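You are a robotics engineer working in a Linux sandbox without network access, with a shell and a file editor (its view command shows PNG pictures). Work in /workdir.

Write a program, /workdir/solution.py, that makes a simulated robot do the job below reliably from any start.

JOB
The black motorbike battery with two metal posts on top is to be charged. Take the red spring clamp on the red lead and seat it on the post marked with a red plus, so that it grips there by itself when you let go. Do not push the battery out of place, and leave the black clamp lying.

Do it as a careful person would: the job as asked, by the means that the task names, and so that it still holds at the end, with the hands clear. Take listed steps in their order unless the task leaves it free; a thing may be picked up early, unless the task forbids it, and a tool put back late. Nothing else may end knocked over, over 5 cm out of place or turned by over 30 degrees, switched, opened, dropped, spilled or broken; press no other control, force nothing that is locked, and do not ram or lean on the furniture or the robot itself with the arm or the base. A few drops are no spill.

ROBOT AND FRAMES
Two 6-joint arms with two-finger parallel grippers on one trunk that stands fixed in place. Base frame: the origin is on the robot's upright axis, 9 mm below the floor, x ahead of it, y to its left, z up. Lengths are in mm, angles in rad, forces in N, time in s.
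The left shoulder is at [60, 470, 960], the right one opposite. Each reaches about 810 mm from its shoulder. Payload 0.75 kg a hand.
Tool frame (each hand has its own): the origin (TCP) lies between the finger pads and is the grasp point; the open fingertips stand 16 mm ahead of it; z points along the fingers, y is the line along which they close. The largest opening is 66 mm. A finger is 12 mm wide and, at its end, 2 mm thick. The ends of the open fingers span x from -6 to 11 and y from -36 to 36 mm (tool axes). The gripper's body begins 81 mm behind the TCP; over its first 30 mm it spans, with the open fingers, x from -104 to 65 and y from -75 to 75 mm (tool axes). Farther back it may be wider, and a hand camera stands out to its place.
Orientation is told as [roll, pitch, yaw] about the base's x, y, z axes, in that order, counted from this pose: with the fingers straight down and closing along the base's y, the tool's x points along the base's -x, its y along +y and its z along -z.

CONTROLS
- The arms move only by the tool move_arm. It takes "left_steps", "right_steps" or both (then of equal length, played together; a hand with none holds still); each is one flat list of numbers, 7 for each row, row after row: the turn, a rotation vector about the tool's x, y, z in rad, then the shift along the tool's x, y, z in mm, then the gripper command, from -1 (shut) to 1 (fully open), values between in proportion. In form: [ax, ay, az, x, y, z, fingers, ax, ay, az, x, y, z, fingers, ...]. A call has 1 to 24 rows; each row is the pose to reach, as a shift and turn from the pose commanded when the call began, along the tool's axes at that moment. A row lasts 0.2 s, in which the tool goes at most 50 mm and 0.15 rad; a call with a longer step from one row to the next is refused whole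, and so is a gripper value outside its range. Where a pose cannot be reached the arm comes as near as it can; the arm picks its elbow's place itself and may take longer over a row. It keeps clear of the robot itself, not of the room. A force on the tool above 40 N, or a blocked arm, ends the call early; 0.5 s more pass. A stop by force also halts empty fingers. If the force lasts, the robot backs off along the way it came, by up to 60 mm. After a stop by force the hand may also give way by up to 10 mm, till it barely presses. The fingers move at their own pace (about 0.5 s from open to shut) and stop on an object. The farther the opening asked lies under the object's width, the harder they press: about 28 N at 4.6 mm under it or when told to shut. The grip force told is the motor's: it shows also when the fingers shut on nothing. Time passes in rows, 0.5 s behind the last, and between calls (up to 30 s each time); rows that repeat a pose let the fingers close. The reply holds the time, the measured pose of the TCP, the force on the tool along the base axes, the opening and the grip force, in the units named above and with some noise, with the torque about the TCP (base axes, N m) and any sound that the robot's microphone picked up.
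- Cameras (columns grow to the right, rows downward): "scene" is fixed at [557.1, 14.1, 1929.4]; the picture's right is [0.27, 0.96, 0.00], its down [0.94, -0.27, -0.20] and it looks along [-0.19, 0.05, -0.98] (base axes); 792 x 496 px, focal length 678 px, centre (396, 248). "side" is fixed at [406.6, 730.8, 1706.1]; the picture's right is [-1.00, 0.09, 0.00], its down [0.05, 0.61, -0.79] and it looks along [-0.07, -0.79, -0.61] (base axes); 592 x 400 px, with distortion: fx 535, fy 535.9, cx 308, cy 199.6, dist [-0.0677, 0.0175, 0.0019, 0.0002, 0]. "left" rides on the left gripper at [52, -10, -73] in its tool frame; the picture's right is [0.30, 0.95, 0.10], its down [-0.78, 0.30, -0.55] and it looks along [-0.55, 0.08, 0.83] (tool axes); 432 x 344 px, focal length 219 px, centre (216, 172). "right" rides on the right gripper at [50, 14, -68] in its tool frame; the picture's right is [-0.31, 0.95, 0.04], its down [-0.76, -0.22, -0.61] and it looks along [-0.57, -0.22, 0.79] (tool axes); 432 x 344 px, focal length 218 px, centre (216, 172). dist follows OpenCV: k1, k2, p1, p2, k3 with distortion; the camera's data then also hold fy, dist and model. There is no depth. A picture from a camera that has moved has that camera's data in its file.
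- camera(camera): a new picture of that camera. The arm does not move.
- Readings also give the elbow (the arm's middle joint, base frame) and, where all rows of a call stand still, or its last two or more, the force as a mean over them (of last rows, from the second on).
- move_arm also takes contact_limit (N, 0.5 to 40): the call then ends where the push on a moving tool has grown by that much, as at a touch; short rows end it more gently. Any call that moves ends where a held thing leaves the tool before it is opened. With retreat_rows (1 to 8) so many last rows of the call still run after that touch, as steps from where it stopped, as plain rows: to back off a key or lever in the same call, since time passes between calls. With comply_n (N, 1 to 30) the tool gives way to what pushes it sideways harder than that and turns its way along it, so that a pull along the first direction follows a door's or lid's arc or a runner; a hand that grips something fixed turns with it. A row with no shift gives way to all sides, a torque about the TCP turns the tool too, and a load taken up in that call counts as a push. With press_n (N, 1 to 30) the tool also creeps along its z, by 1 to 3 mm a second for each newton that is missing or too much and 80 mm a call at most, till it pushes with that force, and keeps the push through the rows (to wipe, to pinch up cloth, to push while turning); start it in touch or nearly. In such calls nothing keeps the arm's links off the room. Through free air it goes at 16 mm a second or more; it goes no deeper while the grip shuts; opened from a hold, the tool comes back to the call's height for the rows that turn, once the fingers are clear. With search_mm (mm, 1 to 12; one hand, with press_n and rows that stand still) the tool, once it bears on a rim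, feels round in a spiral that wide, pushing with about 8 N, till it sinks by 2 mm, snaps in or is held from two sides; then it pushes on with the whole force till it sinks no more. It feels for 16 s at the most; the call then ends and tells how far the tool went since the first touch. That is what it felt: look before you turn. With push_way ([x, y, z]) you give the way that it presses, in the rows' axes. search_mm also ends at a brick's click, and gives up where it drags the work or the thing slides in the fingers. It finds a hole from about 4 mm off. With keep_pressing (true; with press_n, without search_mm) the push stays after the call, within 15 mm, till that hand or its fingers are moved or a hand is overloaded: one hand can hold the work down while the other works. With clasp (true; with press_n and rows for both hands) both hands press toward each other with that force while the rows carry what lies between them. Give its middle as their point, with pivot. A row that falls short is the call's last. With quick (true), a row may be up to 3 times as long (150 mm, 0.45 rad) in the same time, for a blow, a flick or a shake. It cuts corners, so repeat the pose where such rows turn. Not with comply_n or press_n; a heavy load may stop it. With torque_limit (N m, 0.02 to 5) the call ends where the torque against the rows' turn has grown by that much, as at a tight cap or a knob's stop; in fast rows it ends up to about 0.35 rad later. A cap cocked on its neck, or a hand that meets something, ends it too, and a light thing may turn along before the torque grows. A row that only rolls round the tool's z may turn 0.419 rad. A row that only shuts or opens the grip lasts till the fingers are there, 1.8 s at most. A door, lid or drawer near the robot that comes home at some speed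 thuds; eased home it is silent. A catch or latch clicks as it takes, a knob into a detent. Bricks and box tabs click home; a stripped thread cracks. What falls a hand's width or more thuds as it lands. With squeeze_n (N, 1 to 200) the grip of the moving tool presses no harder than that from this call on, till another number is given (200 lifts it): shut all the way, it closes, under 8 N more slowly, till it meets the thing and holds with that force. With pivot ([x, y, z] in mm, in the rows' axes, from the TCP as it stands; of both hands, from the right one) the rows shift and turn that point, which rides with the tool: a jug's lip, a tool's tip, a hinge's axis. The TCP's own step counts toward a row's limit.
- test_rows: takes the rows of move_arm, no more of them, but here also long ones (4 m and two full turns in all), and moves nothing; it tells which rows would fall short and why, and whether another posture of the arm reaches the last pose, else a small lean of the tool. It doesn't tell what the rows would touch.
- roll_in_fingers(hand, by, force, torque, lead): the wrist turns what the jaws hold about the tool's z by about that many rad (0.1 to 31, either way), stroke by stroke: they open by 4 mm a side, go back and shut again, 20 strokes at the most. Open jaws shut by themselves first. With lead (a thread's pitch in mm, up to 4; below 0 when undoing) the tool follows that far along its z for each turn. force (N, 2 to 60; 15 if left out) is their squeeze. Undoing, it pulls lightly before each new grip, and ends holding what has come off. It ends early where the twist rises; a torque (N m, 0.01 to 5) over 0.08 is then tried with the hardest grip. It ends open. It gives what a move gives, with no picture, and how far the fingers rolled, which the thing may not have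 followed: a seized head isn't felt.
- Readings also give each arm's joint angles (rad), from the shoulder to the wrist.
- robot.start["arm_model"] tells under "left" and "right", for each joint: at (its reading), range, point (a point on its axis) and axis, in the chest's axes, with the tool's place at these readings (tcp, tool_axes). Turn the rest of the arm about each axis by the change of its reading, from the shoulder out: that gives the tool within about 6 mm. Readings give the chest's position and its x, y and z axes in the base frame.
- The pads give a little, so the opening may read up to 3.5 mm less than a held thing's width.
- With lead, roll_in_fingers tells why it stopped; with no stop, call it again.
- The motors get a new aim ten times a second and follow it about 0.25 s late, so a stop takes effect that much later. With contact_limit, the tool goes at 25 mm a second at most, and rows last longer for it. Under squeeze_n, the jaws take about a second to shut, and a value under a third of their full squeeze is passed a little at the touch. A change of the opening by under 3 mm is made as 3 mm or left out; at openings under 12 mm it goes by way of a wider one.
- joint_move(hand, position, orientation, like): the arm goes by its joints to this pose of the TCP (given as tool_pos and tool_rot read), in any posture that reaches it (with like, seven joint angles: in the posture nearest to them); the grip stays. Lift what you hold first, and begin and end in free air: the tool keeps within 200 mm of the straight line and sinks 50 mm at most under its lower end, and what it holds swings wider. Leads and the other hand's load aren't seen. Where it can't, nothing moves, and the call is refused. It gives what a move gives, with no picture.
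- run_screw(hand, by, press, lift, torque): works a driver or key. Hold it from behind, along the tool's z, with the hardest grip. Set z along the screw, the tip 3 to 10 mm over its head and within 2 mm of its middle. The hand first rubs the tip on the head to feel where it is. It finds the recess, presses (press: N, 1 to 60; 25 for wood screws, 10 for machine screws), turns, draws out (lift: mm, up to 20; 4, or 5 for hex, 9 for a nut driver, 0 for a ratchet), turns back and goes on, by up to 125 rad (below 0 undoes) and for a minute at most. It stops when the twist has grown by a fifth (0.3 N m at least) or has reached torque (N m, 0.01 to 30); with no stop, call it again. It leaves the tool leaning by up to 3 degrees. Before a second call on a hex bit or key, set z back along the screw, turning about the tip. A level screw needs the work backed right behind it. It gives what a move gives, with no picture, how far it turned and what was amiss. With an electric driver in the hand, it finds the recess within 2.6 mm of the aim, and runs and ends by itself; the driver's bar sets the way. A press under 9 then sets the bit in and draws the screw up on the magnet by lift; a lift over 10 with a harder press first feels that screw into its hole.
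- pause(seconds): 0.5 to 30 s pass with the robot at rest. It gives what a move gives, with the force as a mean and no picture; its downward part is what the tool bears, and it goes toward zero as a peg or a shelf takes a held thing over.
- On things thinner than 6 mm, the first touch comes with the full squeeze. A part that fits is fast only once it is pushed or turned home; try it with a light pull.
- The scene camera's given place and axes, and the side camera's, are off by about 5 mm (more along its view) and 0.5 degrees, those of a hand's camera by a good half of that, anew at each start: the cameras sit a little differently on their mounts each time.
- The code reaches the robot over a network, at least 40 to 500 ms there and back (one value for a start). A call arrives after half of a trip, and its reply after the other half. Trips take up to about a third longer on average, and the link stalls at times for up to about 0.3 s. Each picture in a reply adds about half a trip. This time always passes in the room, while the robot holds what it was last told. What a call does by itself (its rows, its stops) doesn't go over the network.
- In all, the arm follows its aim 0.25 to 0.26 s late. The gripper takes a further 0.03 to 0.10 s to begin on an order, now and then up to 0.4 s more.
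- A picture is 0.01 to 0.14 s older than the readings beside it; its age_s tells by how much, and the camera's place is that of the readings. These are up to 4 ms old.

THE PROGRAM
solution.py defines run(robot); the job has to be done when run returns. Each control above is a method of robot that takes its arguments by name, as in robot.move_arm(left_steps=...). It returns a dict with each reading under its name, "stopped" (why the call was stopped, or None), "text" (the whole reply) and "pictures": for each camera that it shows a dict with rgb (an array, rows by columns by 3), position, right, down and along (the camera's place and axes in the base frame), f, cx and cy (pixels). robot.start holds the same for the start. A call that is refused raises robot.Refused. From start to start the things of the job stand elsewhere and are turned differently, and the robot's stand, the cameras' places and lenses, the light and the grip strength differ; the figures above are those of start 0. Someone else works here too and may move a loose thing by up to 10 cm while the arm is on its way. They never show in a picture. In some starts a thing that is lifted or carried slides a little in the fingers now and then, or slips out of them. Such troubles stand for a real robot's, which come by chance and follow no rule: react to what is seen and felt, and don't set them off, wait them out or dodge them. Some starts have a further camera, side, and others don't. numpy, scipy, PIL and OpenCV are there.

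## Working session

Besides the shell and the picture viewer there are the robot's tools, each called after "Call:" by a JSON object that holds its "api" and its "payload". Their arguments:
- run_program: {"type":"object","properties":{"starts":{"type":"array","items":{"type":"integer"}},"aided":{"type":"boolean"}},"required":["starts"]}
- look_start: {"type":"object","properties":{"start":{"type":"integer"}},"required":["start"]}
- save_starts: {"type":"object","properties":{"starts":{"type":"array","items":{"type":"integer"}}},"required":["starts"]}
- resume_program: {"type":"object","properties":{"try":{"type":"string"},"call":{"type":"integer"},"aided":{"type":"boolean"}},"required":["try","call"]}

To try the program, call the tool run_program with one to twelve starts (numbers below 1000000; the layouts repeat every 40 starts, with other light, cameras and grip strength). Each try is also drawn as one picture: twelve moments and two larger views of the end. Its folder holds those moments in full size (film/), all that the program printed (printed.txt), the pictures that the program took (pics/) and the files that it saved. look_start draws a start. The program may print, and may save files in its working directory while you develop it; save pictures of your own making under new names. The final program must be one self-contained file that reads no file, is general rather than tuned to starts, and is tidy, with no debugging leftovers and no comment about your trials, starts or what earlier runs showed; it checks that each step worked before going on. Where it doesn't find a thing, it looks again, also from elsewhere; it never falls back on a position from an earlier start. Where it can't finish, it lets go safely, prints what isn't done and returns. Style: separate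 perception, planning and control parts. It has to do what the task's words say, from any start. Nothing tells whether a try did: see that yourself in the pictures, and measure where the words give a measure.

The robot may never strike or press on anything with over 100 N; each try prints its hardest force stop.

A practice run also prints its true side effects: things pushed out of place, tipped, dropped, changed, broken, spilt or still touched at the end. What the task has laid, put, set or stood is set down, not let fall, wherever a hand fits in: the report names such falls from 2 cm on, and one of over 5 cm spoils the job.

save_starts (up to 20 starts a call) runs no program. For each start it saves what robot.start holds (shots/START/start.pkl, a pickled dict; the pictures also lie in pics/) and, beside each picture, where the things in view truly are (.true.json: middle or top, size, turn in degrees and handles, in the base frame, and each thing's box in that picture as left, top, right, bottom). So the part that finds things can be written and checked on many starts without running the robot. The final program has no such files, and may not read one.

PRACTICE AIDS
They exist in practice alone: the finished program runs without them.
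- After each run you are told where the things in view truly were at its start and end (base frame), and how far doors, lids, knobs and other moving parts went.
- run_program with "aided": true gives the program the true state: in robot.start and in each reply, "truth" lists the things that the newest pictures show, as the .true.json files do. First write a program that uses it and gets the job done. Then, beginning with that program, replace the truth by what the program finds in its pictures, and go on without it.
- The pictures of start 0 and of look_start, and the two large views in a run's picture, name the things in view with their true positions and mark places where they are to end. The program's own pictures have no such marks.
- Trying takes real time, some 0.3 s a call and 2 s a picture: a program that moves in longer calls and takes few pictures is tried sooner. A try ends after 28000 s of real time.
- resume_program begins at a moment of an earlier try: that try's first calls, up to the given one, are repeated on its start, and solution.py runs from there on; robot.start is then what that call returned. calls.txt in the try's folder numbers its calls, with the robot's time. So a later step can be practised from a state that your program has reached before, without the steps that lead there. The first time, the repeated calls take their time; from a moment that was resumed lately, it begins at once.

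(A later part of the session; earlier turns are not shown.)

```bash
cd /workdir && ls && wc -l src/* dev/tail.py && cat src/00* src/10* src/20*
```

```text
__pycache__
build.sh
dev
pics
runs
shots
solution.py
src
start0
  121 src/10_geometry.py
   78 src/20_shapes.py
  221 src/30_fit.py
  107 src/35_find.py
  248 src/50_plan.py
  109 src/70_control.py
  301 src/90_job.py
   39 dev/tail.py
 1224 total
"""Seat the red charging clamp on the plus post of the motorbike battery.

The hand takes the lying clamp by its copper jaw, stands it upright over the post, lines the
two up in its own camera and pushes until the clamp snaps on.
Lengths are in mm, angles in rad, forces in N; a pose is a 4 x 4 matrix.
"""
import itertools
from dataclasses import dataclass
from functools import lru_cache

import cv2
import numpy as np
from scipy.spatial import ConvexHull
from scipy.spatial.transform import Rotation

# ==================================================================================================
# Geometry
# ==================================================================================================

X, Y, Z = np.eye(3)
FINGERS_DOWN = np.diag([-1.0, 1.0, -1.0])
HALF_TURN = np.diag([-1.0, -1.0, 1.0, 1.0])


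def norm(vectors):
    return np.linalg.norm(vectors, axis=-1)


def unit(vectors):
    return vectors / np.maximum(norm(vectors), 1e-9)[..., None]


def turn(vector):
    return Rotation.from_rotvec(vector).as_matrix()


def turn_vector(matrix):
    return Rotation.from_matrix(matrix[:3, :3]).as_rotvec()


def angle_between(a, b):
    return np.arccos(np.clip(unit(a) @ unit(b), -1, 1))


def heading(vector):
    return np.arctan2(vector[1], vector[0])


def pose(axes=np.eye(3), place=(0, 0, 0)):
    matrix = np.eye(4)
    matrix[:3, :3], matrix[:3, 3] = axes, place
    return matrix


def inverse(matrix):
    return pose(matrix[:3, :3].T, -matrix[:3, :3].T @ matrix[:3, 3])


def moved(matrix, points):
    return np.asarray(points, float) @ matrix[:3, :3].T + matrix[:3, 3]


def shifted(matrix, by):
    return pose(matrix[:3, :3], matrix[:3, 3] + by)


def apart(one, other):
    """The distance and the angle between two poses."""
    step = inverse(one) @ other
    return np.array([norm(step[:3, 3]), norm(turn_vector(step))])


def levelled(matrix, resting=np.eye(3)):
    """The pose at the same place and heading that rests as given on a level surface."""
    return pose(turn(Z * heading(matrix[:3, :3] @ resting[0])) @ resting, matrix[:3, 3])


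def grid(*values):
    return np.array(list(itertools.product(*values)), float)


def box(size, middle=(0, 0, 0), axes=np.eye(3)):
    return moved(pose(axes, middle), grid(*[(-s / 2, s / 2) for s in size]))


class Solid:
    """A convex part: the hull of some corners, grown by a rounding radius."""

    def __init__(self, corners, finish=None, rounding=0.0):
        self.corners, self.finish, self.rounding = corners, finish, rounding
        hull = ConvexHull(corners)
        self.planes = hull.equations
        edges = [(face, other, *np.delete(hull.simplices[face], k))
                 for (face, k), other in np.ndenumerate(hull.neighbors)
                 if other > face and self.planes[face, :3] @ self.planes[other, :3] < 0.999]
        self.edge_faces, self.edge_ends = np.hsplit(np.array(edges), 2)

    def placed(self, where):
        return Solid(moved(where, self.corners), self.finish, self.rounding)

    def heights(self, points):
        return points @ self.planes[:, :3].T + self.planes[:, 3]

    def distance(self, points):
        """A lower bound on each point's distance from the part, negative inside it."""
        return self.heights(points).max(axis=-1) - self.rounding

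    def silhouette(self, eye):
        facing = (self.heights(eye) > 0)[self.edge_faces].sum(axis=1)
        return self.corners[self.edge_ends[facing == 1]]

    def hides(self, eye, points):
        """Whether the part lies on the line of sight to each point."""
        near = self.heights(eye) - self.rounding
        rise = self.heights(points) - self.rounding - near
        crossing = -near / np.where(rise == 0, 1e-9, rise)
        enters = np.where(rise < 0, crossing, 0).max(axis=-1)
        leaves = np.where(rise >= 0, crossing, 1).min(axis=-1)
        return enters < np.minimum(leaves, 1 - 1e-4)


# ==================================================================================================
# Shapes
# ==================================================================================================

# Clamp frame: origin on the jaw's end face, z towards the handles, y across them, x up as it lies.
JAW_THICKNESS, JAW_WIDTH, JAW_LENGTH = 18.0, 22.0, 24.0
LYING = turn(Y * (np.pi / 2 + 0.07)) @ turn(Z * np.pi)

# Battery frame: origin in the middle of the lid, x towards the plus post, z up.
BATTERY_HEIGHT = 121.0
POST_TOP = np.array([53.8, 0.0, 15.0])

# Tool frame: origin between the pads, z along the fingers, y as they close, x to the camera's side.
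FINGERTIP = np.array([3.3, 0.0, 16.2])
PAD = np.array([3.0, 0.0, 7.0])
FULL_OPENING = 66.0


@dataclass(eq=False)
class Finish:
    """How a part looks: how much its outline counts, the usual change of red, green and blue on
    stepping out of it, how much any other change counts, and its colour if that is a telling one."""
    weight: float
    step_out: tuple = (0, 0, 0)
    any_change: float = 0.0
    colour: str = None


COPPER = Finish(1.0, any_change=0.6)
FACE = Finish(1.0, any_change=0.6)
HANDLE = Finish(1.0, (-1, 0.7, 0.3), colour='red')
CASE = Finish(0.7, (0.4, 0.4, 0.2), any_change=0.25)
POST = Finish(1.5, any_change=0.6)
PLUS = Finish(2.0, (-1, 0.2, 0.1), colour='red')
MINUS = Finish(2.0, (0.3, 0, -1), colour='blue')
FINGER = Finish(1.0, (0.6, 0.4, 0.2))


def bevelled_box(size, middle, finish, bevel, axes=np.eye(3)):
    sizes = np.subtract(size, 2 * bevel * (1 - np.eye(3)))
    return Solid(np.vstack([box(each, middle, axes) for each in sizes]), finish)


def clamp_shape():
    jaw = bevelled_box((JAW_THICKNESS, JAW_WIDTH, JAW_LENGTH), Z * JAW_LENGTH / 2, COPPER, 2.0)
    face = Solid(box((0.02, JAW_WIDTH - 4, JAW_LENGTH - 4), (JAW_THICKNESS / 2 + 0.05, 0, JAW_LENGTH / 2)), FACE)
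    handles = [bevelled_box((9.0, 16.0, 61.3), (0, 11.0 * side, 54.4), HANDLE, 2.0,
                            turn(-0.16 * side * X)) for side in (1, -1)]
    return [jaw, face, *handles]


def battery_shape():
    shape = [bevelled_box((151, 88, 17.5), (0, 0, -8.75), CASE, 1.2),
             bevelled_box((147.4, 84.5, 106), (0, 0, 53 - BATTERY_HEIGHT), CASE, 1.2)]
    post = np.array([[radius * np.cos(angle), radius * np.sin(angle), height]
                     for angle in np.arange(8) * np.pi / 4
                     for radius, height in ((6.95, 0), (6.95, POST_TOP[2] - 0.9), (6.05, POST_TOP[2]))])
    for side, mark in ((1, PLUS), (-1, MINUS)):
        shape.append(Solid(post + side * POST_TOP[0] * X, POST))
        shape.append(Solid(box((18.3, 18.3, 0.1), (side * POST_TOP[0] / 2, 0, 0.6)), mark))
    return shape


def finger_shape(opening, rounding=0.0):
    """The two wedge-shaped fingers."""
    tip = grid((-1.8, 8.4), (0, 0.4), [FINGERTIP[2]])
    root = tip + 75 * grid((-0.302, 0.229), (0.07, 0.36), [-1])
    corners = np.vstack([tip, root]) + Y * opening / 2
    return [Solid(corners * (1, side, 1), FINGER, rounding) for side in (1, -1)]


def placed(shape, where):
    return [part.placed(where) for part in shape]


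CLAMP, BATTERY = clamp_shape(), battery_shape()

cat: 'src/00*': No such file or directory
```

```bash
cd /workdir && cat src/30* src/35*
```

```text
# ==================================================================================================
# Perception
# ==================================================================================================

CONVINCING = 0.62


class View:
    """A picture with its camera's lens and pose, the angle by which that pose may be off, the
    parts known to stand in the way and, for a hand's camera, the tool's pose."""

    def __init__(self, picture):
        axes = np.array([picture['right'], picture['down'], picture['along']]).T
        self.pose = pose(turn(turn_vector(axes)), picture['position'])
        self.rgb = np.asarray(picture['rgb'], np.float32)
        self.size = np.array(self.rgb.shape[1::-1])
        self.focal = np.array([picture['f'], picture.get('fy', picture['f'])])
        self.centre = np.array([picture['cx'], picture['cy']]) - 0.5
        self.distortion = picture.get('dist', np.zeros(5))
        self.slant, self.blockers, self.tool = 0.02, [], None

    def distort(self, flat):
        k1, k2, p1, p2, k3 = self.distortion
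        x, y = np.moveaxis(np.clip(flat, -1.5, 1.5), -1, 0)
        r2 = x * x + y * y
        radial = r2 * (k1 + r2 * (k2 + r2 * k3))
        return flat + np.stack([x * radial + 2 * p1 * x * y + p2 * (r2 + 2 * x * x),
                                y * radial + 2 * p2 * x * y + p1 * (r2 + 2 * y * y)], axis=-1)

    def depth(self, points):
        return (points - self.pose[:3, 3]) @ self.pose[:3, 2]

    def project(self, points):
        local = moved(inverse(self.pose), points)
        flat = local[..., :2] / np.maximum(local[..., 2:], 1e-3)
        return self.distort(flat) * self.focal + self.centre

    def shows(self, points, margin=3):
        pixels = self.project(points)
        seen = np.all((pixels >= margin) & (pixels <= self.size - 1 - margin), axis=-1)
        seen &= self.depth(points) > 15
        for blocker in self.blockers:
            seen &= ~blocker.hides(self.pose[:3, 3], points)
        return seen

    def tint(self, colour):
        """How red or how blue each pixel is, from about 0 to 1."""
        r, g, b = cv2.split(cv2.GaussianBlur(self.rgb, (0, 0), 0.7))
        if colour == 'red':
            return (r - np.maximum(g, b) - np.maximum(g - b, 0)) / (r + 25)
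        return (b - np.maximum(r, 0.8 * g)) / (b + 25)


def sample(image, pixels):
    return cv2.remap(image, pixels.astype(np.float32), None, cv2.INTER_LINEAR,
                     borderMode=cv2.BORDER_REPLICATE)


@dataclass
class Estimate:
    """A pose, its covariance (shift, then turn, in the thing's axes) and how well a picture
    bore it out, from 0 to 1."""
    pose: np.ndarray
    covariance: np.ndarray
    quality: float = 0.0

    def placed(self, where):
        return Estimate(where @ self.pose, self.covariance, self.quality)

    def loosened(self, shift, angle, frame):
        """The estimate after an unknown small shift and turn of a frame that carries it."""
        local = inverse(self.pose) @ frame
        axes, lever = local[:3, :3], np.cross(np.eye(3), local[:3, 3])
        carry = np.block([[axes, lever @ axes], [0 * axes, axes]])
        return Estimate(self.pose, self.covariance + carry @ spread(shift, angle) @ carry.T)


def spread(shift, angle):
    return np.diag(np.concatenate([np.ones(3) * shift, np.ones(3) * angle]) ** 2)


def nudged(where, step):
    return where @ pose(turn(step[3:]), step[:3])


class Outline:
    """Points along the edges that a view should show of a shape at a given pose."""

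    def __init__(self, view, shape, where):
        pieces = [self.trace(view, part, shape, where) for part in shape]
        points, normals = (np.concatenate(column) for column in zip(*pieces))
        parts = np.repeat(shape, [len(piece[0]) for piece in pieces])
        places = moved(where, points)
        keep = view.shows(places)
        points, self.normals, parts = points[keep], normals[keep], parts[keep]
        self.pixels = view.project(places[keep])
        self.pixels_per_mm = view.focal[0] / view.depth(places[keep])
        self.finishes = np.array([part.finish for part in parts])
        self.weights = np.array([finish.weight for finish in self.finishes])
        self.step_out = np.array([finish.step_out for finish in self.finishes], np.float32)
        self.any_change = np.array([finish.any_change for finish in self.finishes], np.float32)
        self.motion = np.stack([(view.project(moved(nudged(where, step), points)) - self.pixels) / 1e-4
                                for step in np.eye(6) * 1e-4], axis=-1)

    @staticmethod
    def trace(view, part, shape, where, spacing=3.0):
        """A part's edge points that stand out from the other parts, and their normals in the view."""
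        eye = moved(inverse(where), view.pose[:3, 3])
        edges = part.silhouette(eye)
        sights = unit(edges - eye)
        counts = (norm(sights[:, 1] - sights[:, 0]) * view.focal[0] / spacing + 0.3).astype(int)
        first, last = edges.repeat(counts, axis=0).swapaxes(0, 1)
        share = np.concatenate([np.zeros(0), *[(np.arange(n) + 0.8) / (n + 0.6) for n in counts]])
        share /= share + (1 - share) * norm(last - eye) / norm(first - eye)
        along = last - first
        points = first + along * share[:, None]
        inward = unit(part.corners.mean(axis=0) - points)
        here, ahead, inside = (view.project(moved(where, points + 0.01 * step))
                               for step in (0, unit(along), inward))
        normals = unit((ahead - here)[:, ::-1] * [1, -1])
        normals *= np.where(np.sum(normals * (inside - here), axis=1) > 0, -1, 1)[:, None]
        lost = np.zeros(len(points), bool)
        for other in shape:
            if other is not part:
                beyond = 10 if other.finish is part.finish else 1
                lost |= other.hides(eye, eye + beyond * (points - eye))
        return points[~lost], normals[~lost]

    def contrast(self, change):
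        """How strongly colour changes across the outline (..., point, rgb) look like its edge."""
        return np.maximum(np.einsum('...i,...i', change, self.step_out),
                          np.sqrt(np.einsum('...i,...i', change, change)) * self.any_change)

    def measure(self, view, reach):
        """For each point, how far out the picture's edge lies (px), and whether there is one."""
        offsets = np.arange(-np.ceil(reach) - 1, np.ceil(reach) + 1.1, 0.5)
        across = self.pixels + offsets[:, None, None] * self.normals
        tangents = self.normals[:, ::-1] * [1, -1]
        profile = np.mean([sample(view.rgb, across + k * tangents) for k in (-1, 0, 1)], axis=0)
        contrast, offsets = self.contrast(profile[2:] - profile[:-2]), offsets[2:-2]
        before, middle, after = contrast[:-2], contrast[1:-1], contrast[2:]
        merit = np.sqrt(middle) * np.exp(-0.7 * (offsets[:, None] / reach) ** 2)
        merit *= (middle >= before) & (middle > after) & (middle > 4)
        best = merit.argmax(axis=0), np.arange(len(self.pixels))
        bend = np.maximum(2 * middle[best] - before[best] - after[best], 1e-6)
        fraction = np.clip((after[best] - before[best]) / (2 * bend), -0.5, 0.5)
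        return offsets[best[0]] + 0.5 * fraction, merit[best] > 0

    def quality(self, view, agrees):
        """From 0 to 1: how far the finishes in view have their edges and their colours."""
        step = self.normals * np.clip(1.5 * self.pixels_per_mm, 1, 2)[:, None]
        edges, colours = [], []
        for finish in set(self.finishes):
            own = self.finishes == finish
            if own.sum() >= 6:
                edges.append(agrees[own].mean())
                if finish.colour:
                    inside, outside = sample(view.tint(finish.colour), self.pixels + [-step, 2 * step])
                    colours.append(np.mean(((inside > 0.1) & (outside < 0.6 * inside))[own]))
        self.parts = edges, colours
        if not edges:
            return 0.0
        return (np.mean(edges) + min(colours or edges)) / 2


def search_pose(view, shape, guess):
    """The pose within a guess's spread whose outline lies best on the picture's edges,
    found by differential evolution on an ever sharper picture."""
    random = np.random.default_rng(0)
    root = np.linalg.cholesky(guess.covariance)
    trials, leader = 1.3 * random.standard_normal((P['n0'], 6)), np.zeros(6)
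    for blur in P['blurs']:
        outline = Outline(view, shape, nudged(guess.pose, root @ leader))
        if len(outline.pixels) < 10:
            break
        soft, step = cv2.GaussianBlur(view.rgb, (0, 0), blur), blur * outline.normals

        def score(steps):
            pixels = outline.pixels + np.tensordot(steps - leader, outline.motion @ root, (1, 2))
            contrast = outline.contrast(sample(soft, pixels + step) - sample(soft, pixels - step))
            return contrast / (contrast + P['sat']) @ outline.weights - P['pr'] * np.sum(steps**2, axis=1)

        scores = score(trials)
        order = np.argsort(-scores)[:P['n']]
        trials, scores = trials[order], scores[order]
        for _ in range(P['gen']):
            one, other = trials[random.integers(len(trials), size=(2, len(trials)))]
            good = trials[random.choice(np.argsort(-scores)[:P['top']], len(trials))]
            young = trials + random.uniform(*P['f'], (len(trials), 1)) * (good - trials + one - other)
            young_scores = score(young)
            better = young_scores > scores
            trials[better], scores[better] = young[better], young_scores[better]
        leader = trials[scores.argmax()].copy()
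    return nudged(guess.pose, root @ leader)


P = dict(n0=2000, n=120, gen=10, top=20, f=(0.4, 0.9), blurs=(3, 2.2, 1.6, 1.2, 0.9), sat=30, pr=0.3)

def fit_pose(view, shape, guess):
    """Refine a guess by laying the shape's outline on the picture's edges."""
    where = search_pose(view, shape, guess)
    prior = np.linalg.inv(guess.covariance)
    for reach in (3, 3, 2.5, 2, 2, 1.5, 1.5):
        outline = Outline(view, shape, where)
        if len(outline.pixels) < 10:
            return Estimate(guess.pose, guess.covariance)
        offsets, found = outline.measure(view, reach)
        slopes = np.einsum('pi,pij->pj', outline.normals, outline.motion)
        change = inverse(guess.pose) @ where
        pull = prior @ np.concatenate([change[:3, 3], turn_vector(change)])
        step = np.zeros(6)
        for _ in range(4):
            misfit = (offsets - slopes @ step) / (0.3 * reach)
            weights = found * outline.weights / (1 + misfit ** 2)
            information = prior + (slopes.T * weights) @ slopes
            step = np.linalg.solve(information, slopes.T @ (weights * offsets) - pull)
        where = nudged(where, step)
    agrees = found & (np.abs(offsets - slopes @ step) < 1.0)
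    return Estimate(where, np.linalg.inv(information), outline.quality(view, agrees))


def colour_matches(view, shape, resting, plane, radius, count=3, cell=2.5):
    """Poses on a frame's xy plane at which the shape's red and blue parts suit the view."""
    steps = np.arange(-radius, radius, cell)
    places = moved(plane, np.dstack(np.meshgrid(steps, steps, 0)))
    pixels, seen = view.project(places), view.shows(places)
    tints = {colour: np.clip(sample(view.tint(colour), pixels), 0, 0.5) * seen
             for colour in {part.finish.colour for part in shape} - {None}}
    steps = np.arange(-40, 41) * cell
    window = np.dstack(np.meshgrid(steps, steps, 0))
    turns = [turn(Z * yaw) @ resting for yaw in np.arange(48) * np.pi / 24]
    best, best_turn = np.zeros(seen.shape), np.zeros(seen.shape, int)
    for index, axes in enumerate(turns):
        scores = []
        for colour, tint in tints.items():
            away = np.min([part.distance(window @ axes) for part in shape
                           if part.finish.colour == colour], axis=0)
            inside, around = away < 1.5, (away > 3) & (away < 12)
            scores.append(cv2.filter2D(tint, -1, inside / inside.sum() - around / around.sum(),
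                                       borderType=cv2.BORDER_CONSTANT))
        score = np.min(scores, axis=0)
        best_turn[score > best] = index
        best = np.maximum(best, score)
    matches = []
    least = max(0.05, 0.6 * best.max())
    while len(matches) < count and best.max() > least:
        peak = np.unravel_index(best.argmax(), best.shape)
        matches.append(pose(plane[:3, :3] @ turns[best_turn[peak]], places[peak]))
        best[norm(places - places[peak]) < 40] = 0
    return matches


def best_fit(view, shape, guesses):
    """The best of the fits that begin at these guesses, or None where none is convincing."""
    fits = [fit_pose(view, shape, guess) for guess in guesses]
    return max((fit for fit in fits if fit.quality > CONVINCING), key=lambda fit: fit.quality, default=None)


def find(view, shape, resting, expected, radius):
    """Look for a thing at its expected pose and, resting on the same plane, within a radius."""
    guesses = [Estimate(expected, spread(8, 0.04)).loosened(0, view.slant, view.pose)]
    for where in colour_matches(view, shape, resting, expected @ pose(resting.T), radius):
        sight = np.append(moved(inverse(where), view.pose[:3, 3]), 0 * X) * (0.01 + 1.3 * view.slant)
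        tilt = view.slant + (0.04 if shape is CLAMP else 0)
        guesses.append(Estimate(where, spread(2.5, (tilt, tilt, 0.06)) + np.outer(sight, sight)))
    return best_fit(view, shape, guesses)


class HandCamera:
    """A hand's camera. How it sits on its bracket is taken from the look of the open fingers."""

    def __init__(self, robot, arm):
        self.robot, self.arm = robot, arm
        view = View(robot.start['pictures'][arm.side])
        self.given_mount = self.mount = inverse(arm.tool) @ view.pose
        self.trust = 0.5
        self.calibrate(view, arm.tool)

    def calibrate(self, view, tool):
        fingers = fit_pose(view, finger_shape(self.arm.opening), Estimate(tool, spread(3, 0.005)))
        if fingers.quality > self.trust:
            self.trust, self.mount = fingers.quality, inverse(fingers.pose) @ view.pose
        self.upper_edge = self.mount[:3, :3] @ unit(Z - Y * view.centre[1] / view.focal[1])

    def look(self):
        view = take_view(self.robot, self.arm.side)
        view.tool = view.pose @ inverse(self.given_mount)
        if self.trust < 0.9 and self.arm.opening > FULL_OPENING - 3:
            self.calibrate(view, view.tool)
        view.pose, view.slant = view.tool @ self.mount, 0.06
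        view.blockers = placed(finger_shape(self.arm.opening, 0.5), view.tool)
        return view


def take_view(robot, camera):
    return View(robot.camera(camera=camera)['pictures'][camera])


def pinched(held, slide, play):
    """A guess at the clamp's pose in the tool frame. The shut fingers centre it and square it
    up, but it may have slid and pivoted between them."""
    along = unit(held[:3, 2] * (1, 0, 1))
    across = np.sign(held[1, 1]) * Y
    where = pose(np.array([np.cross(across, along), across, along]).T, held[:3, 3] * (1, 0, 1))
    return Estimate(where, spread(20 * play, play)).loosened((slide, 0, slide), slide / 30 * Y, pose(place=PAD))


class Track:
    """A thing at rest, followed through a hand's views. The arm's readings drift against the
    room as it moves, so the thing's pose is kept as the latest readings would have it."""

    def __init__(self, shape, estimate, tool):
        self.shape, self.estimate, self.tool = shape, estimate, tool

    @property
    def pose(self):
        return self.estimate.pose

    def update(self, view):
        """Take in a new view; tells whether it showed the thing."""
        way, swing = apart(self.tool, view.tool)
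        guess = self.estimate.loosened(0.8 + 0.06 * way + 5 * swing,
                                       0.008 + 0.0001 * way + 0.05 * swing, view.tool)
        fit = best_fit(view, self.shape, [guess])
        self.estimate, self.tool = fit or guess, view.tool
        return fit is not None
```

```bash
cd /workdir && cat src/40* src/50* 2>/dev/null
```

```text
# ==================================================================================================
# Planning
# ==================================================================================================


class Kinematics:
    """One arm: waist, shoulder, elbow, forearm roll, wrist bend and hand roll, all zero with the
    arm stretched out ahead. The limits keep the wrist bent, away from its singular posture."""
    AXES = (Z, Y, Y, X, Y, X)
    LOWEST = np.array([-2.9, -3.0, 0.2, -2.9, 0.3, -2.95])
    HIGHEST = np.array([2.9, -0.2, 2.8, 2.9, 2.15, 2.95])

    def __init__(self, start, side):
        model = start['arm_model'][side]
        points = np.array([*model['point'], model['tcp']]) + start['chest position']
        self.shoulder = points[1]
        self.upper, self.fore, self.palm = norm(np.diff(points[1::2], axis=0))

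    def chain(self, joints):
        """The tool's pose, and each joint's axis and place."""
        turned, place = np.eye(3), self.shoulder
        axes, places = [], []
        for axis, angle, link in zip(self.AXES, joints, (0, self.upper, self.fore, 0, 0, self.palm)):
            axes.append(turned @ axis)
            places.append(place)
            turned = turned @ turn(axis * angle)
            place = place + turned[:, 0] * link
        return pose(turned @ turn(Y * np.pi / 2), place), np.array(axes), np.array(places)

    def tool(self, joints):
        return self.chain(joints)[0]

    def jacobian(self, joints):
        tool, axes, places = self.chain(joints)
        return np.hstack([np.cross(axes, tool[:3, 3] - places), axes]).T

    def joints(self, tool):
        """The joint angles for a tool pose; out of reach, the elbow comes out straight."""
        wrist = tool[:3, 3] - self.palm * tool[:3, 2] - self.shoulder
        upper, fore = self.upper, self.fore
        elbow = np.arccos(np.clip((wrist @ wrist - upper**2 - fore**2) / (2 * upper * fore), -1, 1))
        lift = (-np.arcsin(unit(wrist)[2])
                - np.arctan2(fore * np.sin(elbow), upper + fore * np.cos(elbow)))
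        forearm = turn(Z * heading(wrist)) @ turn(Y * (lift + elbow))
        hand = forearm.T @ tool[:3, :3] @ turn(-Y * np.pi / 2)
        return np.array([heading(wrist), lift, elbow, np.arctan2(hand[1, 0], -hand[2, 0]),
                         np.arccos(np.clip(hand[0, 0], -1, 1)), np.arctan2(hand[0, 1], hand[0, 2])])

    def strain(self, tool):
        """A cost that grows as elbow or wrist straighten; infinite out of reach."""
        joints = self.joints(tool)
        if np.any((joints < self.LOWEST) | (joints > self.HIGHEST)):
            return np.inf
        return 6 * max(0, 0.9 - joints[2]) ** 2 + 8 * max(0, 0.6 - joints[4]) ** 2

    def drawn_in(self, tool, elbow=0.65):
        """The pose, shifted level towards the shoulder if the elbow would be straighter than this."""
        wrist = tool[:3, 3] - self.palm * tool[:3, 2] - self.shoulder
        reach = (self.upper + self.fore) * np.cos(elbow / 2)
        excess = norm(wrist[:2]) - np.sqrt(max(reach**2 - wrist[2] ** 2, 0))
        return shifted(tool, -max(excess, 0) * unit(wrist * (1, 1, 0)))

    def aloft(self, waist=0.0):
        """A pose well above the work, from which the hand's camera looks over the bench."""
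        hand = pose(turn(-0.4 * Y) @ FINGERS_DOWN, (260, 0, 250))
        return pose(turn(Z * waist), self.shoulder) @ hand


@lru_cache
def hand_points(opening):
    """Points on the hand's surface, in the tool frame: fingers, rail, camera, bracket and wrist."""
    def span(low, high):
        return np.linspace(low, high, 2 + int(abs(high - low) // 15))
    finger = finger_shape(opening)[0].corners
    half = np.vstack([np.linspace(finger[:4], finger[4:], 7).reshape(-1, 3),
                      grid(span(-25, 26), span(opening / 2, opening / 2 + 30), [-70]),
                      grid(span(-34, 34), span(0, 35), (-81, -108)),
                      grid(span(-27, 27), [55], (-81, -108)),
                      grid(span(-20, 20), [75], (-81, -95, -108)),
                      grid(span(40, 66), span(0, 28), (-63, -85)),
                      grid(span(-112, -35), span(0, 23), (-82, -135)),
                      grid(span(-32, 32), span(0, 34), span(-125, -215))])
    return np.vstack([half, half * (1, -1, 1)])


def clearance(points, obstacles):
    return min((obstacle.distance(points).min() for obstacle in obstacles), default=np.inf)


def crowding(tool, opening, obstacles):
    """A cost that grows as the hand nears an obstacle; infinite where they might touch."""
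    room = clearance(moved(tool, hand_points(opening)), obstacles)
    return 0.01 * max(0, 18 - room) ** 2 if room > 5 else np.inf


def standing_above(clamp, battery):
    """The battery's parts that reach higher than a lying clamp's middle."""
    return [part for part in placed(BATTERY, battery) if part.corners[:, 2].max() > clamp[2, 3]]


def cheapest(options):
    """The (cost, choice) pair of least cost; the choice is None where all costs are infinite."""
    return min([(np.inf, None), *options], key=lambda option: option[0])


def route(kinematics, start, goal, points, obstacles):
    """Joint postures from start to goal, the shoulder raised as the carried points need it."""
    @lru_cache
    def risk(begin, end):
        rooms = [clearance(moved(kinematics.tool(joints), points), obstacles)
                 for joints in np.linspace(begin, end, 20)]
        return 0.1 * norm(np.subtract(end, begin)) * np.mean(np.maximum(45 - np.array(rooms), 0) ** 2)

    options = []
    for first, last in grid(*[(0, 0.1, 0.2, 0.32, 0.5)] * 2):
        stops = [start, start - first * np.eye(6)[1], goal - last * np.eye(6)[1], goal]
        risks = [risk(tuple(begin), tuple(end)) for begin, end in zip(stops, stops[1:])]
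        options.append((first + last + sum(risks), stops[1:]))
    return cheapest(options)[1]


@dataclass(frozen=True)
class Grasp:
    """A pinch across the clamp's jaw or handles. The fingers come from the clamp's x side, point
    towards its jaw by tilt, and lean about its length."""
    on_jaw: bool
    tilt: float
    lean: float = 0.0

    @property
    def opening(self):
        return 42.0 if self.on_jaw else 60.0

    @property
    def pose(self):
        """The tool's pose in the clamp's frame."""
        axes = turn(Z * self.lean) @ turn(-Y * self.tilt) @ np.array([-Z, -Y, -X]).T
        underside, along = (-JAW_THICKNESS / 2, 9.5 - 13 * self.tilt) if self.on_jaw else (-7, 52)
        height = underside + 1 + abs(np.sin(self.lean)) * self.opening / 2
        return pose(axes, np.array([height, height * np.tan(self.lean), along]) - axes @ FINGERTIP)

    def fits(self, opening):
        return JAW_WIDTH - 3 < opening < JAW_WIDTH + 1 if self.on_jaw else 29 < opening < 44


def pick_up_options(kinematics, clamp, obstacles, on_jaw, tilt):
    for lean in np.linspace(-0.4, 0.4, 9):
        grasp = Grasp(on_jaw, tilt, lean)
        tool = clamp @ grasp.pose
        cost = kinematics.strain(tool) + (10 if on_jaw else 30) * lean**2
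        if cost < np.inf:
            yield cost + crowding(tool, grasp.opening, obstacles), grasp


def on_post(battery, yaw, height=0.0):
    """The pose of the clamp standing upright on the plus post, or this far above it."""
    return battery @ pose(turn(Z * yaw), POST_TOP + Z * height)


def plan_seat(kinematics, held, battery):
    """The cost and yaw of the best way to stand a clamp, held at this pose, on the post. The
    fingers must not point upward, and the hand keeps off the far side, where the lead runs."""
    obstacles = placed([part for part in BATTERY if part.distance(POST_TOP) > 2], battery)
    options = []
    for yaw in np.arange(72) * np.pi / 36:
        tool = on_post(battery, yaw) @ inverse(held)
        ahead, _, upward = tool[:3, 2]
        cost = 2 * kinematics.strain(tool) + 0.1 * kinematics.joints(tool)[4] + 2 * max(0, 0.4 - ahead) ** 2
        if cost < np.inf and upward < 0.12:
            options.append((cost + crowding(tool, JAW_WIDTH, obstacles), yaw))
    return cheapest(options)


def plan_view(kinematics, camera, held, battery, yaw, pitch):
    """A pose, with the fingers pitched down by about this much, that shows the lid past the clamp."""
    eye = camera.mount[:3, 3]
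    sight = unit(camera.upper_edge + unit(held[:3, 3] - eye))
    options = []
    for nod, swing, distance in grid(np.linspace(0.3, 1.0, 8), (-0.3, 0, 0.3), (150, 185, 230)):
        axes = (on_post(battery, yaw + swing) @ Grasp(True, nod).pose)[:3, :3]
        tool = pose(axes, moved(battery, POST_TOP * 0.6) - axes @ (eye + distance * sight))
        cost = 4 * (nod - pitch) ** 2 + 3 * swing**2 + abs(distance - 185) / 200
        options.append((cost + kinematics.strain(tool), tool))
    return cheapest(options)[1]


def hover_height(camera, held):
    """How low over the post the clamp can be while the camera still looks down on the lid."""
    in_clamp = inverse(held)
    eye_above_lid = 12 + 45 * max(0, -in_clamp[2, 2])
    return max(10, eye_above_lid - POST_TOP[2] - (in_clamp @ camera.mount)[2, 3])


TAKE_OVER = Grasp(True, 0.35)


def plan_handover(giver, taker, held, clamp, battery):
    """The cost and pose of the clamp upright in the air between the hands, facing the taker."""
    middle = np.array([clamp[0, 3], (giver.shoulder + taker.shoulder)[1] / 2, battery[2, 3] + 100])
    facing, obstacles = heading(taker.shoulder - giver.shoulder), placed(BATTERY, battery)
    options = []
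    for x, y, z, swing in grid((0, 40, 80), (-60, 0, 60), (0, 40), (-0.3, 0, 0.3)):
        where = pose(turn(Z * (facing + swing)), middle + (x, y, z))
        giving = where @ HALF_TURN @ inverse(held)
        cost = giver.strain(giving) + taker.strain(where @ TAKE_OVER.pose)
        if cost < np.inf:
            cost += (80 - x + z) / 200 + swing**2 + crowding(shifted(giving, -20 * Z), FULL_OPENING, obstacles)
            options.append((cost, where))
    return cheapest(options)


def plan_pick_up(arms, clamp, battery):
    """The arm and grasp to begin with: by the jaw to seat the clamp directly, else by the handles
    to hand it over, else in any way that lets it be laid somewhere better."""
    obstacles, options = standing_above(clamp, battery), []
    for arm, other in (arms, arms[::-1]):
        own, others = arm.kinematics, other.kinematics
        for on_jaw, tilt in itertools.product((True, False), np.linspace(-0.3, 0.45, 11)):
            cost, grasp = cheapest(pick_up_options(own, clamp, obstacles, on_jaw, tilt))
            if cost >= cheapest(options)[0]:
                continue
            held = inverse(Grasp(on_jaw, tilt).pose)
            if on_jaw:
                onward = plan_seat(own, held, battery)[0] + 4 * (tilt - 0.35) ** 2
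            elif cost + 2 < cheapest(options)[0] and tilt < 0.1:
                onward = (2 + tilt**2 + plan_handover(own, others, held, clamp, battery)[0]
                          + plan_seat(others, inverse(TAKE_OVER.pose), battery)[0])
            else:
                continue
            options.append((cost + min(onward, 8 + tilt**2), (arm, grasp)))
    return cheapest(options)


def plan_put_down(kinematics, held, clamp, battery):
    """The tool's pose for laying the clamp near where it lay or, failing that, on the lid."""
    spots = [(norm(np.array([x, y])) / 150 + abs(swing), pose(turn(Z * swing) @ clamp[:3, :3], clamp[:3, 3] + (x, y, 0)))
             for x, y, swing in grid((0, 30), (-50, -25, 0, 25, 50), (-0.6, 0, 0.6))]
    spots += [(5, battery @ pose(turn(Z * yaw)) @ pose(LYING, (-42, 0, JAW_THICKNESS / 2)))
              for yaw in np.outer((1, -1), (0.8, 1.2, 1.6, 2.0, 2.4)).flat]
    options = []
    for (cost, spot), lean in itertools.product(spots, (-0.4, -0.2, 0, 0.2, 0.4)):
        tool = spot @ pose(turn(Z * lean), 15 * abs(lean) * X) @ inverse(held)
        cost += kinematics.strain(tool) + 10 * lean**2
        if cost < cheapest(options)[0]:
            options.append((cost + crowding(tool, 50.0, standing_above(spot, battery)), tool))
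    return cheapest(options)
```

```bash
cd /workdir && cat src/70* ; cat dev/tail.py; cat build.sh
```

```text
# ==================================================================================================
# Control
# ==================================================================================================


class Setback(Exception):
    """A step did not work out."""


class Unfit(Setback):
    """The job cannot be done with the present hold on the clamp."""


class Arm:
    """Moves one arm. Its joints are soft and stick, so exact poses are always entered from the
    same side, with the command set off by what the readings show to be missing."""
    STIFFNESS = np.array([150, 145, 300, 50, 50, 20]) * 1000.0  # N mm / rad
    STICKING = np.array([0.012, 0.045, 0.025, 0.015, 0.015, 0.015])

    def __init__(self, robot, side):
        self.robot, self.side = robot, side
        self.kinematics = Kinematics(robot.start, side)
        self.readings = robot.start
        self.command = self.tool
        self.fingers = 1.0
        self.offset = np.zeros(6)
        self.heard = ''
        self.camera = HandCamera(robot, self)

    @property
    def tool(self):
        axes = Rotation.from_euler('xyz', self.readings[self.side + '_tool_rot']).as_matrix()
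        return pose(axes @ FINGERS_DOWN, self.readings[self.side + '_tool_pos'])

    @property
    def opening(self):
        return self.readings[self.side + '_finger_gap']

    @property
    def force(self):
        latest = self.readings[self.side + '_force']
        return np.array(self.readings.get(self.side + '_mean force', latest))

    def play(self, tools):
        """Command one pose a row."""
        for first in range(0, len(tools), 24):
            batch = tools[first:first + 24]
            steps = [inverse(self.command) @ tool for tool in batch]
            rows = np.ravel([[*turn_vector(step), *step[:3, 3], self.fingers] for step in steps])
            try:
                self.readings = self.robot.move_arm(**{self.side + '_steps': rows.tolist()})
            except self.robot.Refused as refusal:
                raise Setback(f'the {self.side} arm refused a move: {refusal}') from refusal
            self.heard += str(self.readings.get('heard', ''))
            self.command = batch[-1]
            if self.readings['stopped'] or np.any(apart(self.command, self.tool) > (120, 0.4)):
                self.command = self.tool
                raise Setback(f"the {self.side} arm: {self.readings['stopped'] or 'fell short'}")

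    def glide(self, *postures, pace=25.0, rest=1):
        """Go through joint postures, at most pace mm a row, and rest for some rows."""
        here, path = self.kinematics.joints(self.command), []
        for there in postures:
            rates = np.array([self.kinematics.jacobian(joints) @ (there - here)
                              for joints in np.linspace(here, there, 5)])
            rows = max(norm(rates[:, :3]).max() / pace, norm(rates[:, 3:]).max() / 0.1)
            path.extend(np.linspace(here, there, int(rows) + 2)[1:])
            here = there
        self.play([self.kinematics.tool(joints) for joints in path + [here] * rest])

    def posture(self, tool):
        joints = self.kinematics.joints(tool)
        if np.any((joints < Kinematics.LOWEST - 0.1) | (joints > Kinematics.HIGHEST + 0.04)):
            raise Setback(f'the {self.side} arm cannot reach there')
        return joints

    def settle(self, tool, tolerance):
        """Come down on a pose, again and again until the readings are within tolerance of it."""
        goal = self.posture(tool)
        upward = np.linalg.solve(self.kinematics.jacobian(goal), np.append(Z, 0 * Z))
        run_up = 12 * upward + np.where(upward > -1e-9, 1, -1) * self.STICKING
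        for gain in (1.0, 0.7, 0.5, 0.5):
            aim = goal + self.offset
            self.glide(aim + run_up, aim + run_up, aim, pace=10)
            missing = goal - self.kinematics.joints(self.tool)
            self.offset = np.clip(self.offset + gain * missing, -0.06, 0.06)
            if norm((self.tool - tool)[:3, 3] * (1, 1, 0.5)) < tolerance:
                break

    def press(self, tool, force):
        """From settled just above a pose, bear on what is there with about this force."""
        goal = self.posture(tool)
        give = force @ self.kinematics.jacobian(goal)[:3] / self.STIFFNESS
        self.glide(goal + self.offset + give, pace=4, rest=3)

    def touch_down(self, tool):
        """Come down around a pose in small steps, until something bears the hand."""
        self.settle(shifted(tool, 24 * Z), 5)
        start = self.tool
        for depth in range(4, 50, 4):
            self.press(shifted(start, -depth * Z), 0 * Z)
            if (start - self.tool)[2, 3] < depth - 7:
                break

    def set_opening(self, opening):
        self.fingers = 2 * opening / FULL_OPENING - 1
        self.play([self.command] * 4)




# ---------------------------------------------------------------- development only
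import pickle, time, traceback
np.set_printoptions(precision=2, suppress=True, linewidth=200)
_run, _fit = run, fit_pose
FITS = []
def fit_pose(view, shape, guess):
    e = _fit(view, shape, guess); blockers = view.blockers
    name = 'clamp' if shape is CLAMP else 'battery' if shape is BATTERY else 'fingers'
    d = inverse(guess.pose) @ e.pose
    FITS.append(dict(n=len(LOG) - 1, pic=view.pic, cam=view.pose.copy(), name=name, guess=(guess.pose, guess.covariance), pose=e.pose, cov=e.covariance, support=[e.quality], slant=view.slant,
                     blockers=[(b.corners, b.rounding) for b in blockers]))
    print(f'      fit{len(FITS) - 1}', name, e.pose[:3, 3].round(1), 'd', d[:3, 3].round(1), (turn_vector(d) * 57.3).round(1), 'Q', round(float(e.quality), 2))
    return e
_vinit = View.__init__
def _vi(self, picture):
    _vinit(self, picture); self.pic = picture
View.__init__ = _vi
LOG = []
class Proxy:
    def __init__(s, robot):
        s.r = robot; s.start = robot.start; s.Refused = robot.Refused; LOG.append(('start', robot.start))
    def move_arm(s, **kw):
        r = s.r.move_arm(**kw); LOG.append(('move', r)); h = 'left' if 'left_steps' in kw else 'right'
        who = [f.name for f in traceback.extract_stack()][-5:-2]
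        print(len(LOG) - 1, h[0], '>'.join(w for w in who if w != 'glide'), r['clock'], r[h + '_tool_pos'], 'e,w', round(r[h + '_joint angles'][3] - .197, 2), r[h + '_joint angles'][5], 'F', r.get(h + '_mean force', r[h + '_force']), 'gap', r[h + '_finger_gap'], r['stopped'] or '', r.get('heard', ''))
        return r
    def camera(s, **kw):
        r = s.r.camera(**kw); LOG.append(('cam', r))
        print(len(LOG) - 1, 'cam', kw['camera'], *[(t['centre'], t['yaw'], t['tilt']) for t in r.get('truth', []) if t['name'] in ('charging clamp', 'motorbike battery') and (t['name'][0] == 'm' or t['centre'][2] > 915)])
        return r
    def __getattr__(s, k): return getattr(s.r, k)
def run(robot):
    try: _run(Proxy(robot))
    finally:
        print('cpu', time.process_time())
        print(' ' * 4000)
        pickle.dump((LOG, FITS), open('log2.pkl', 'wb'))
#!/bin/sh
cd /workdir
cat src/[0-9]*.py > solution.py
for f in "$@"; do cat dev/$f.py >> solution.py; done
python -m py_compile solution.py
```

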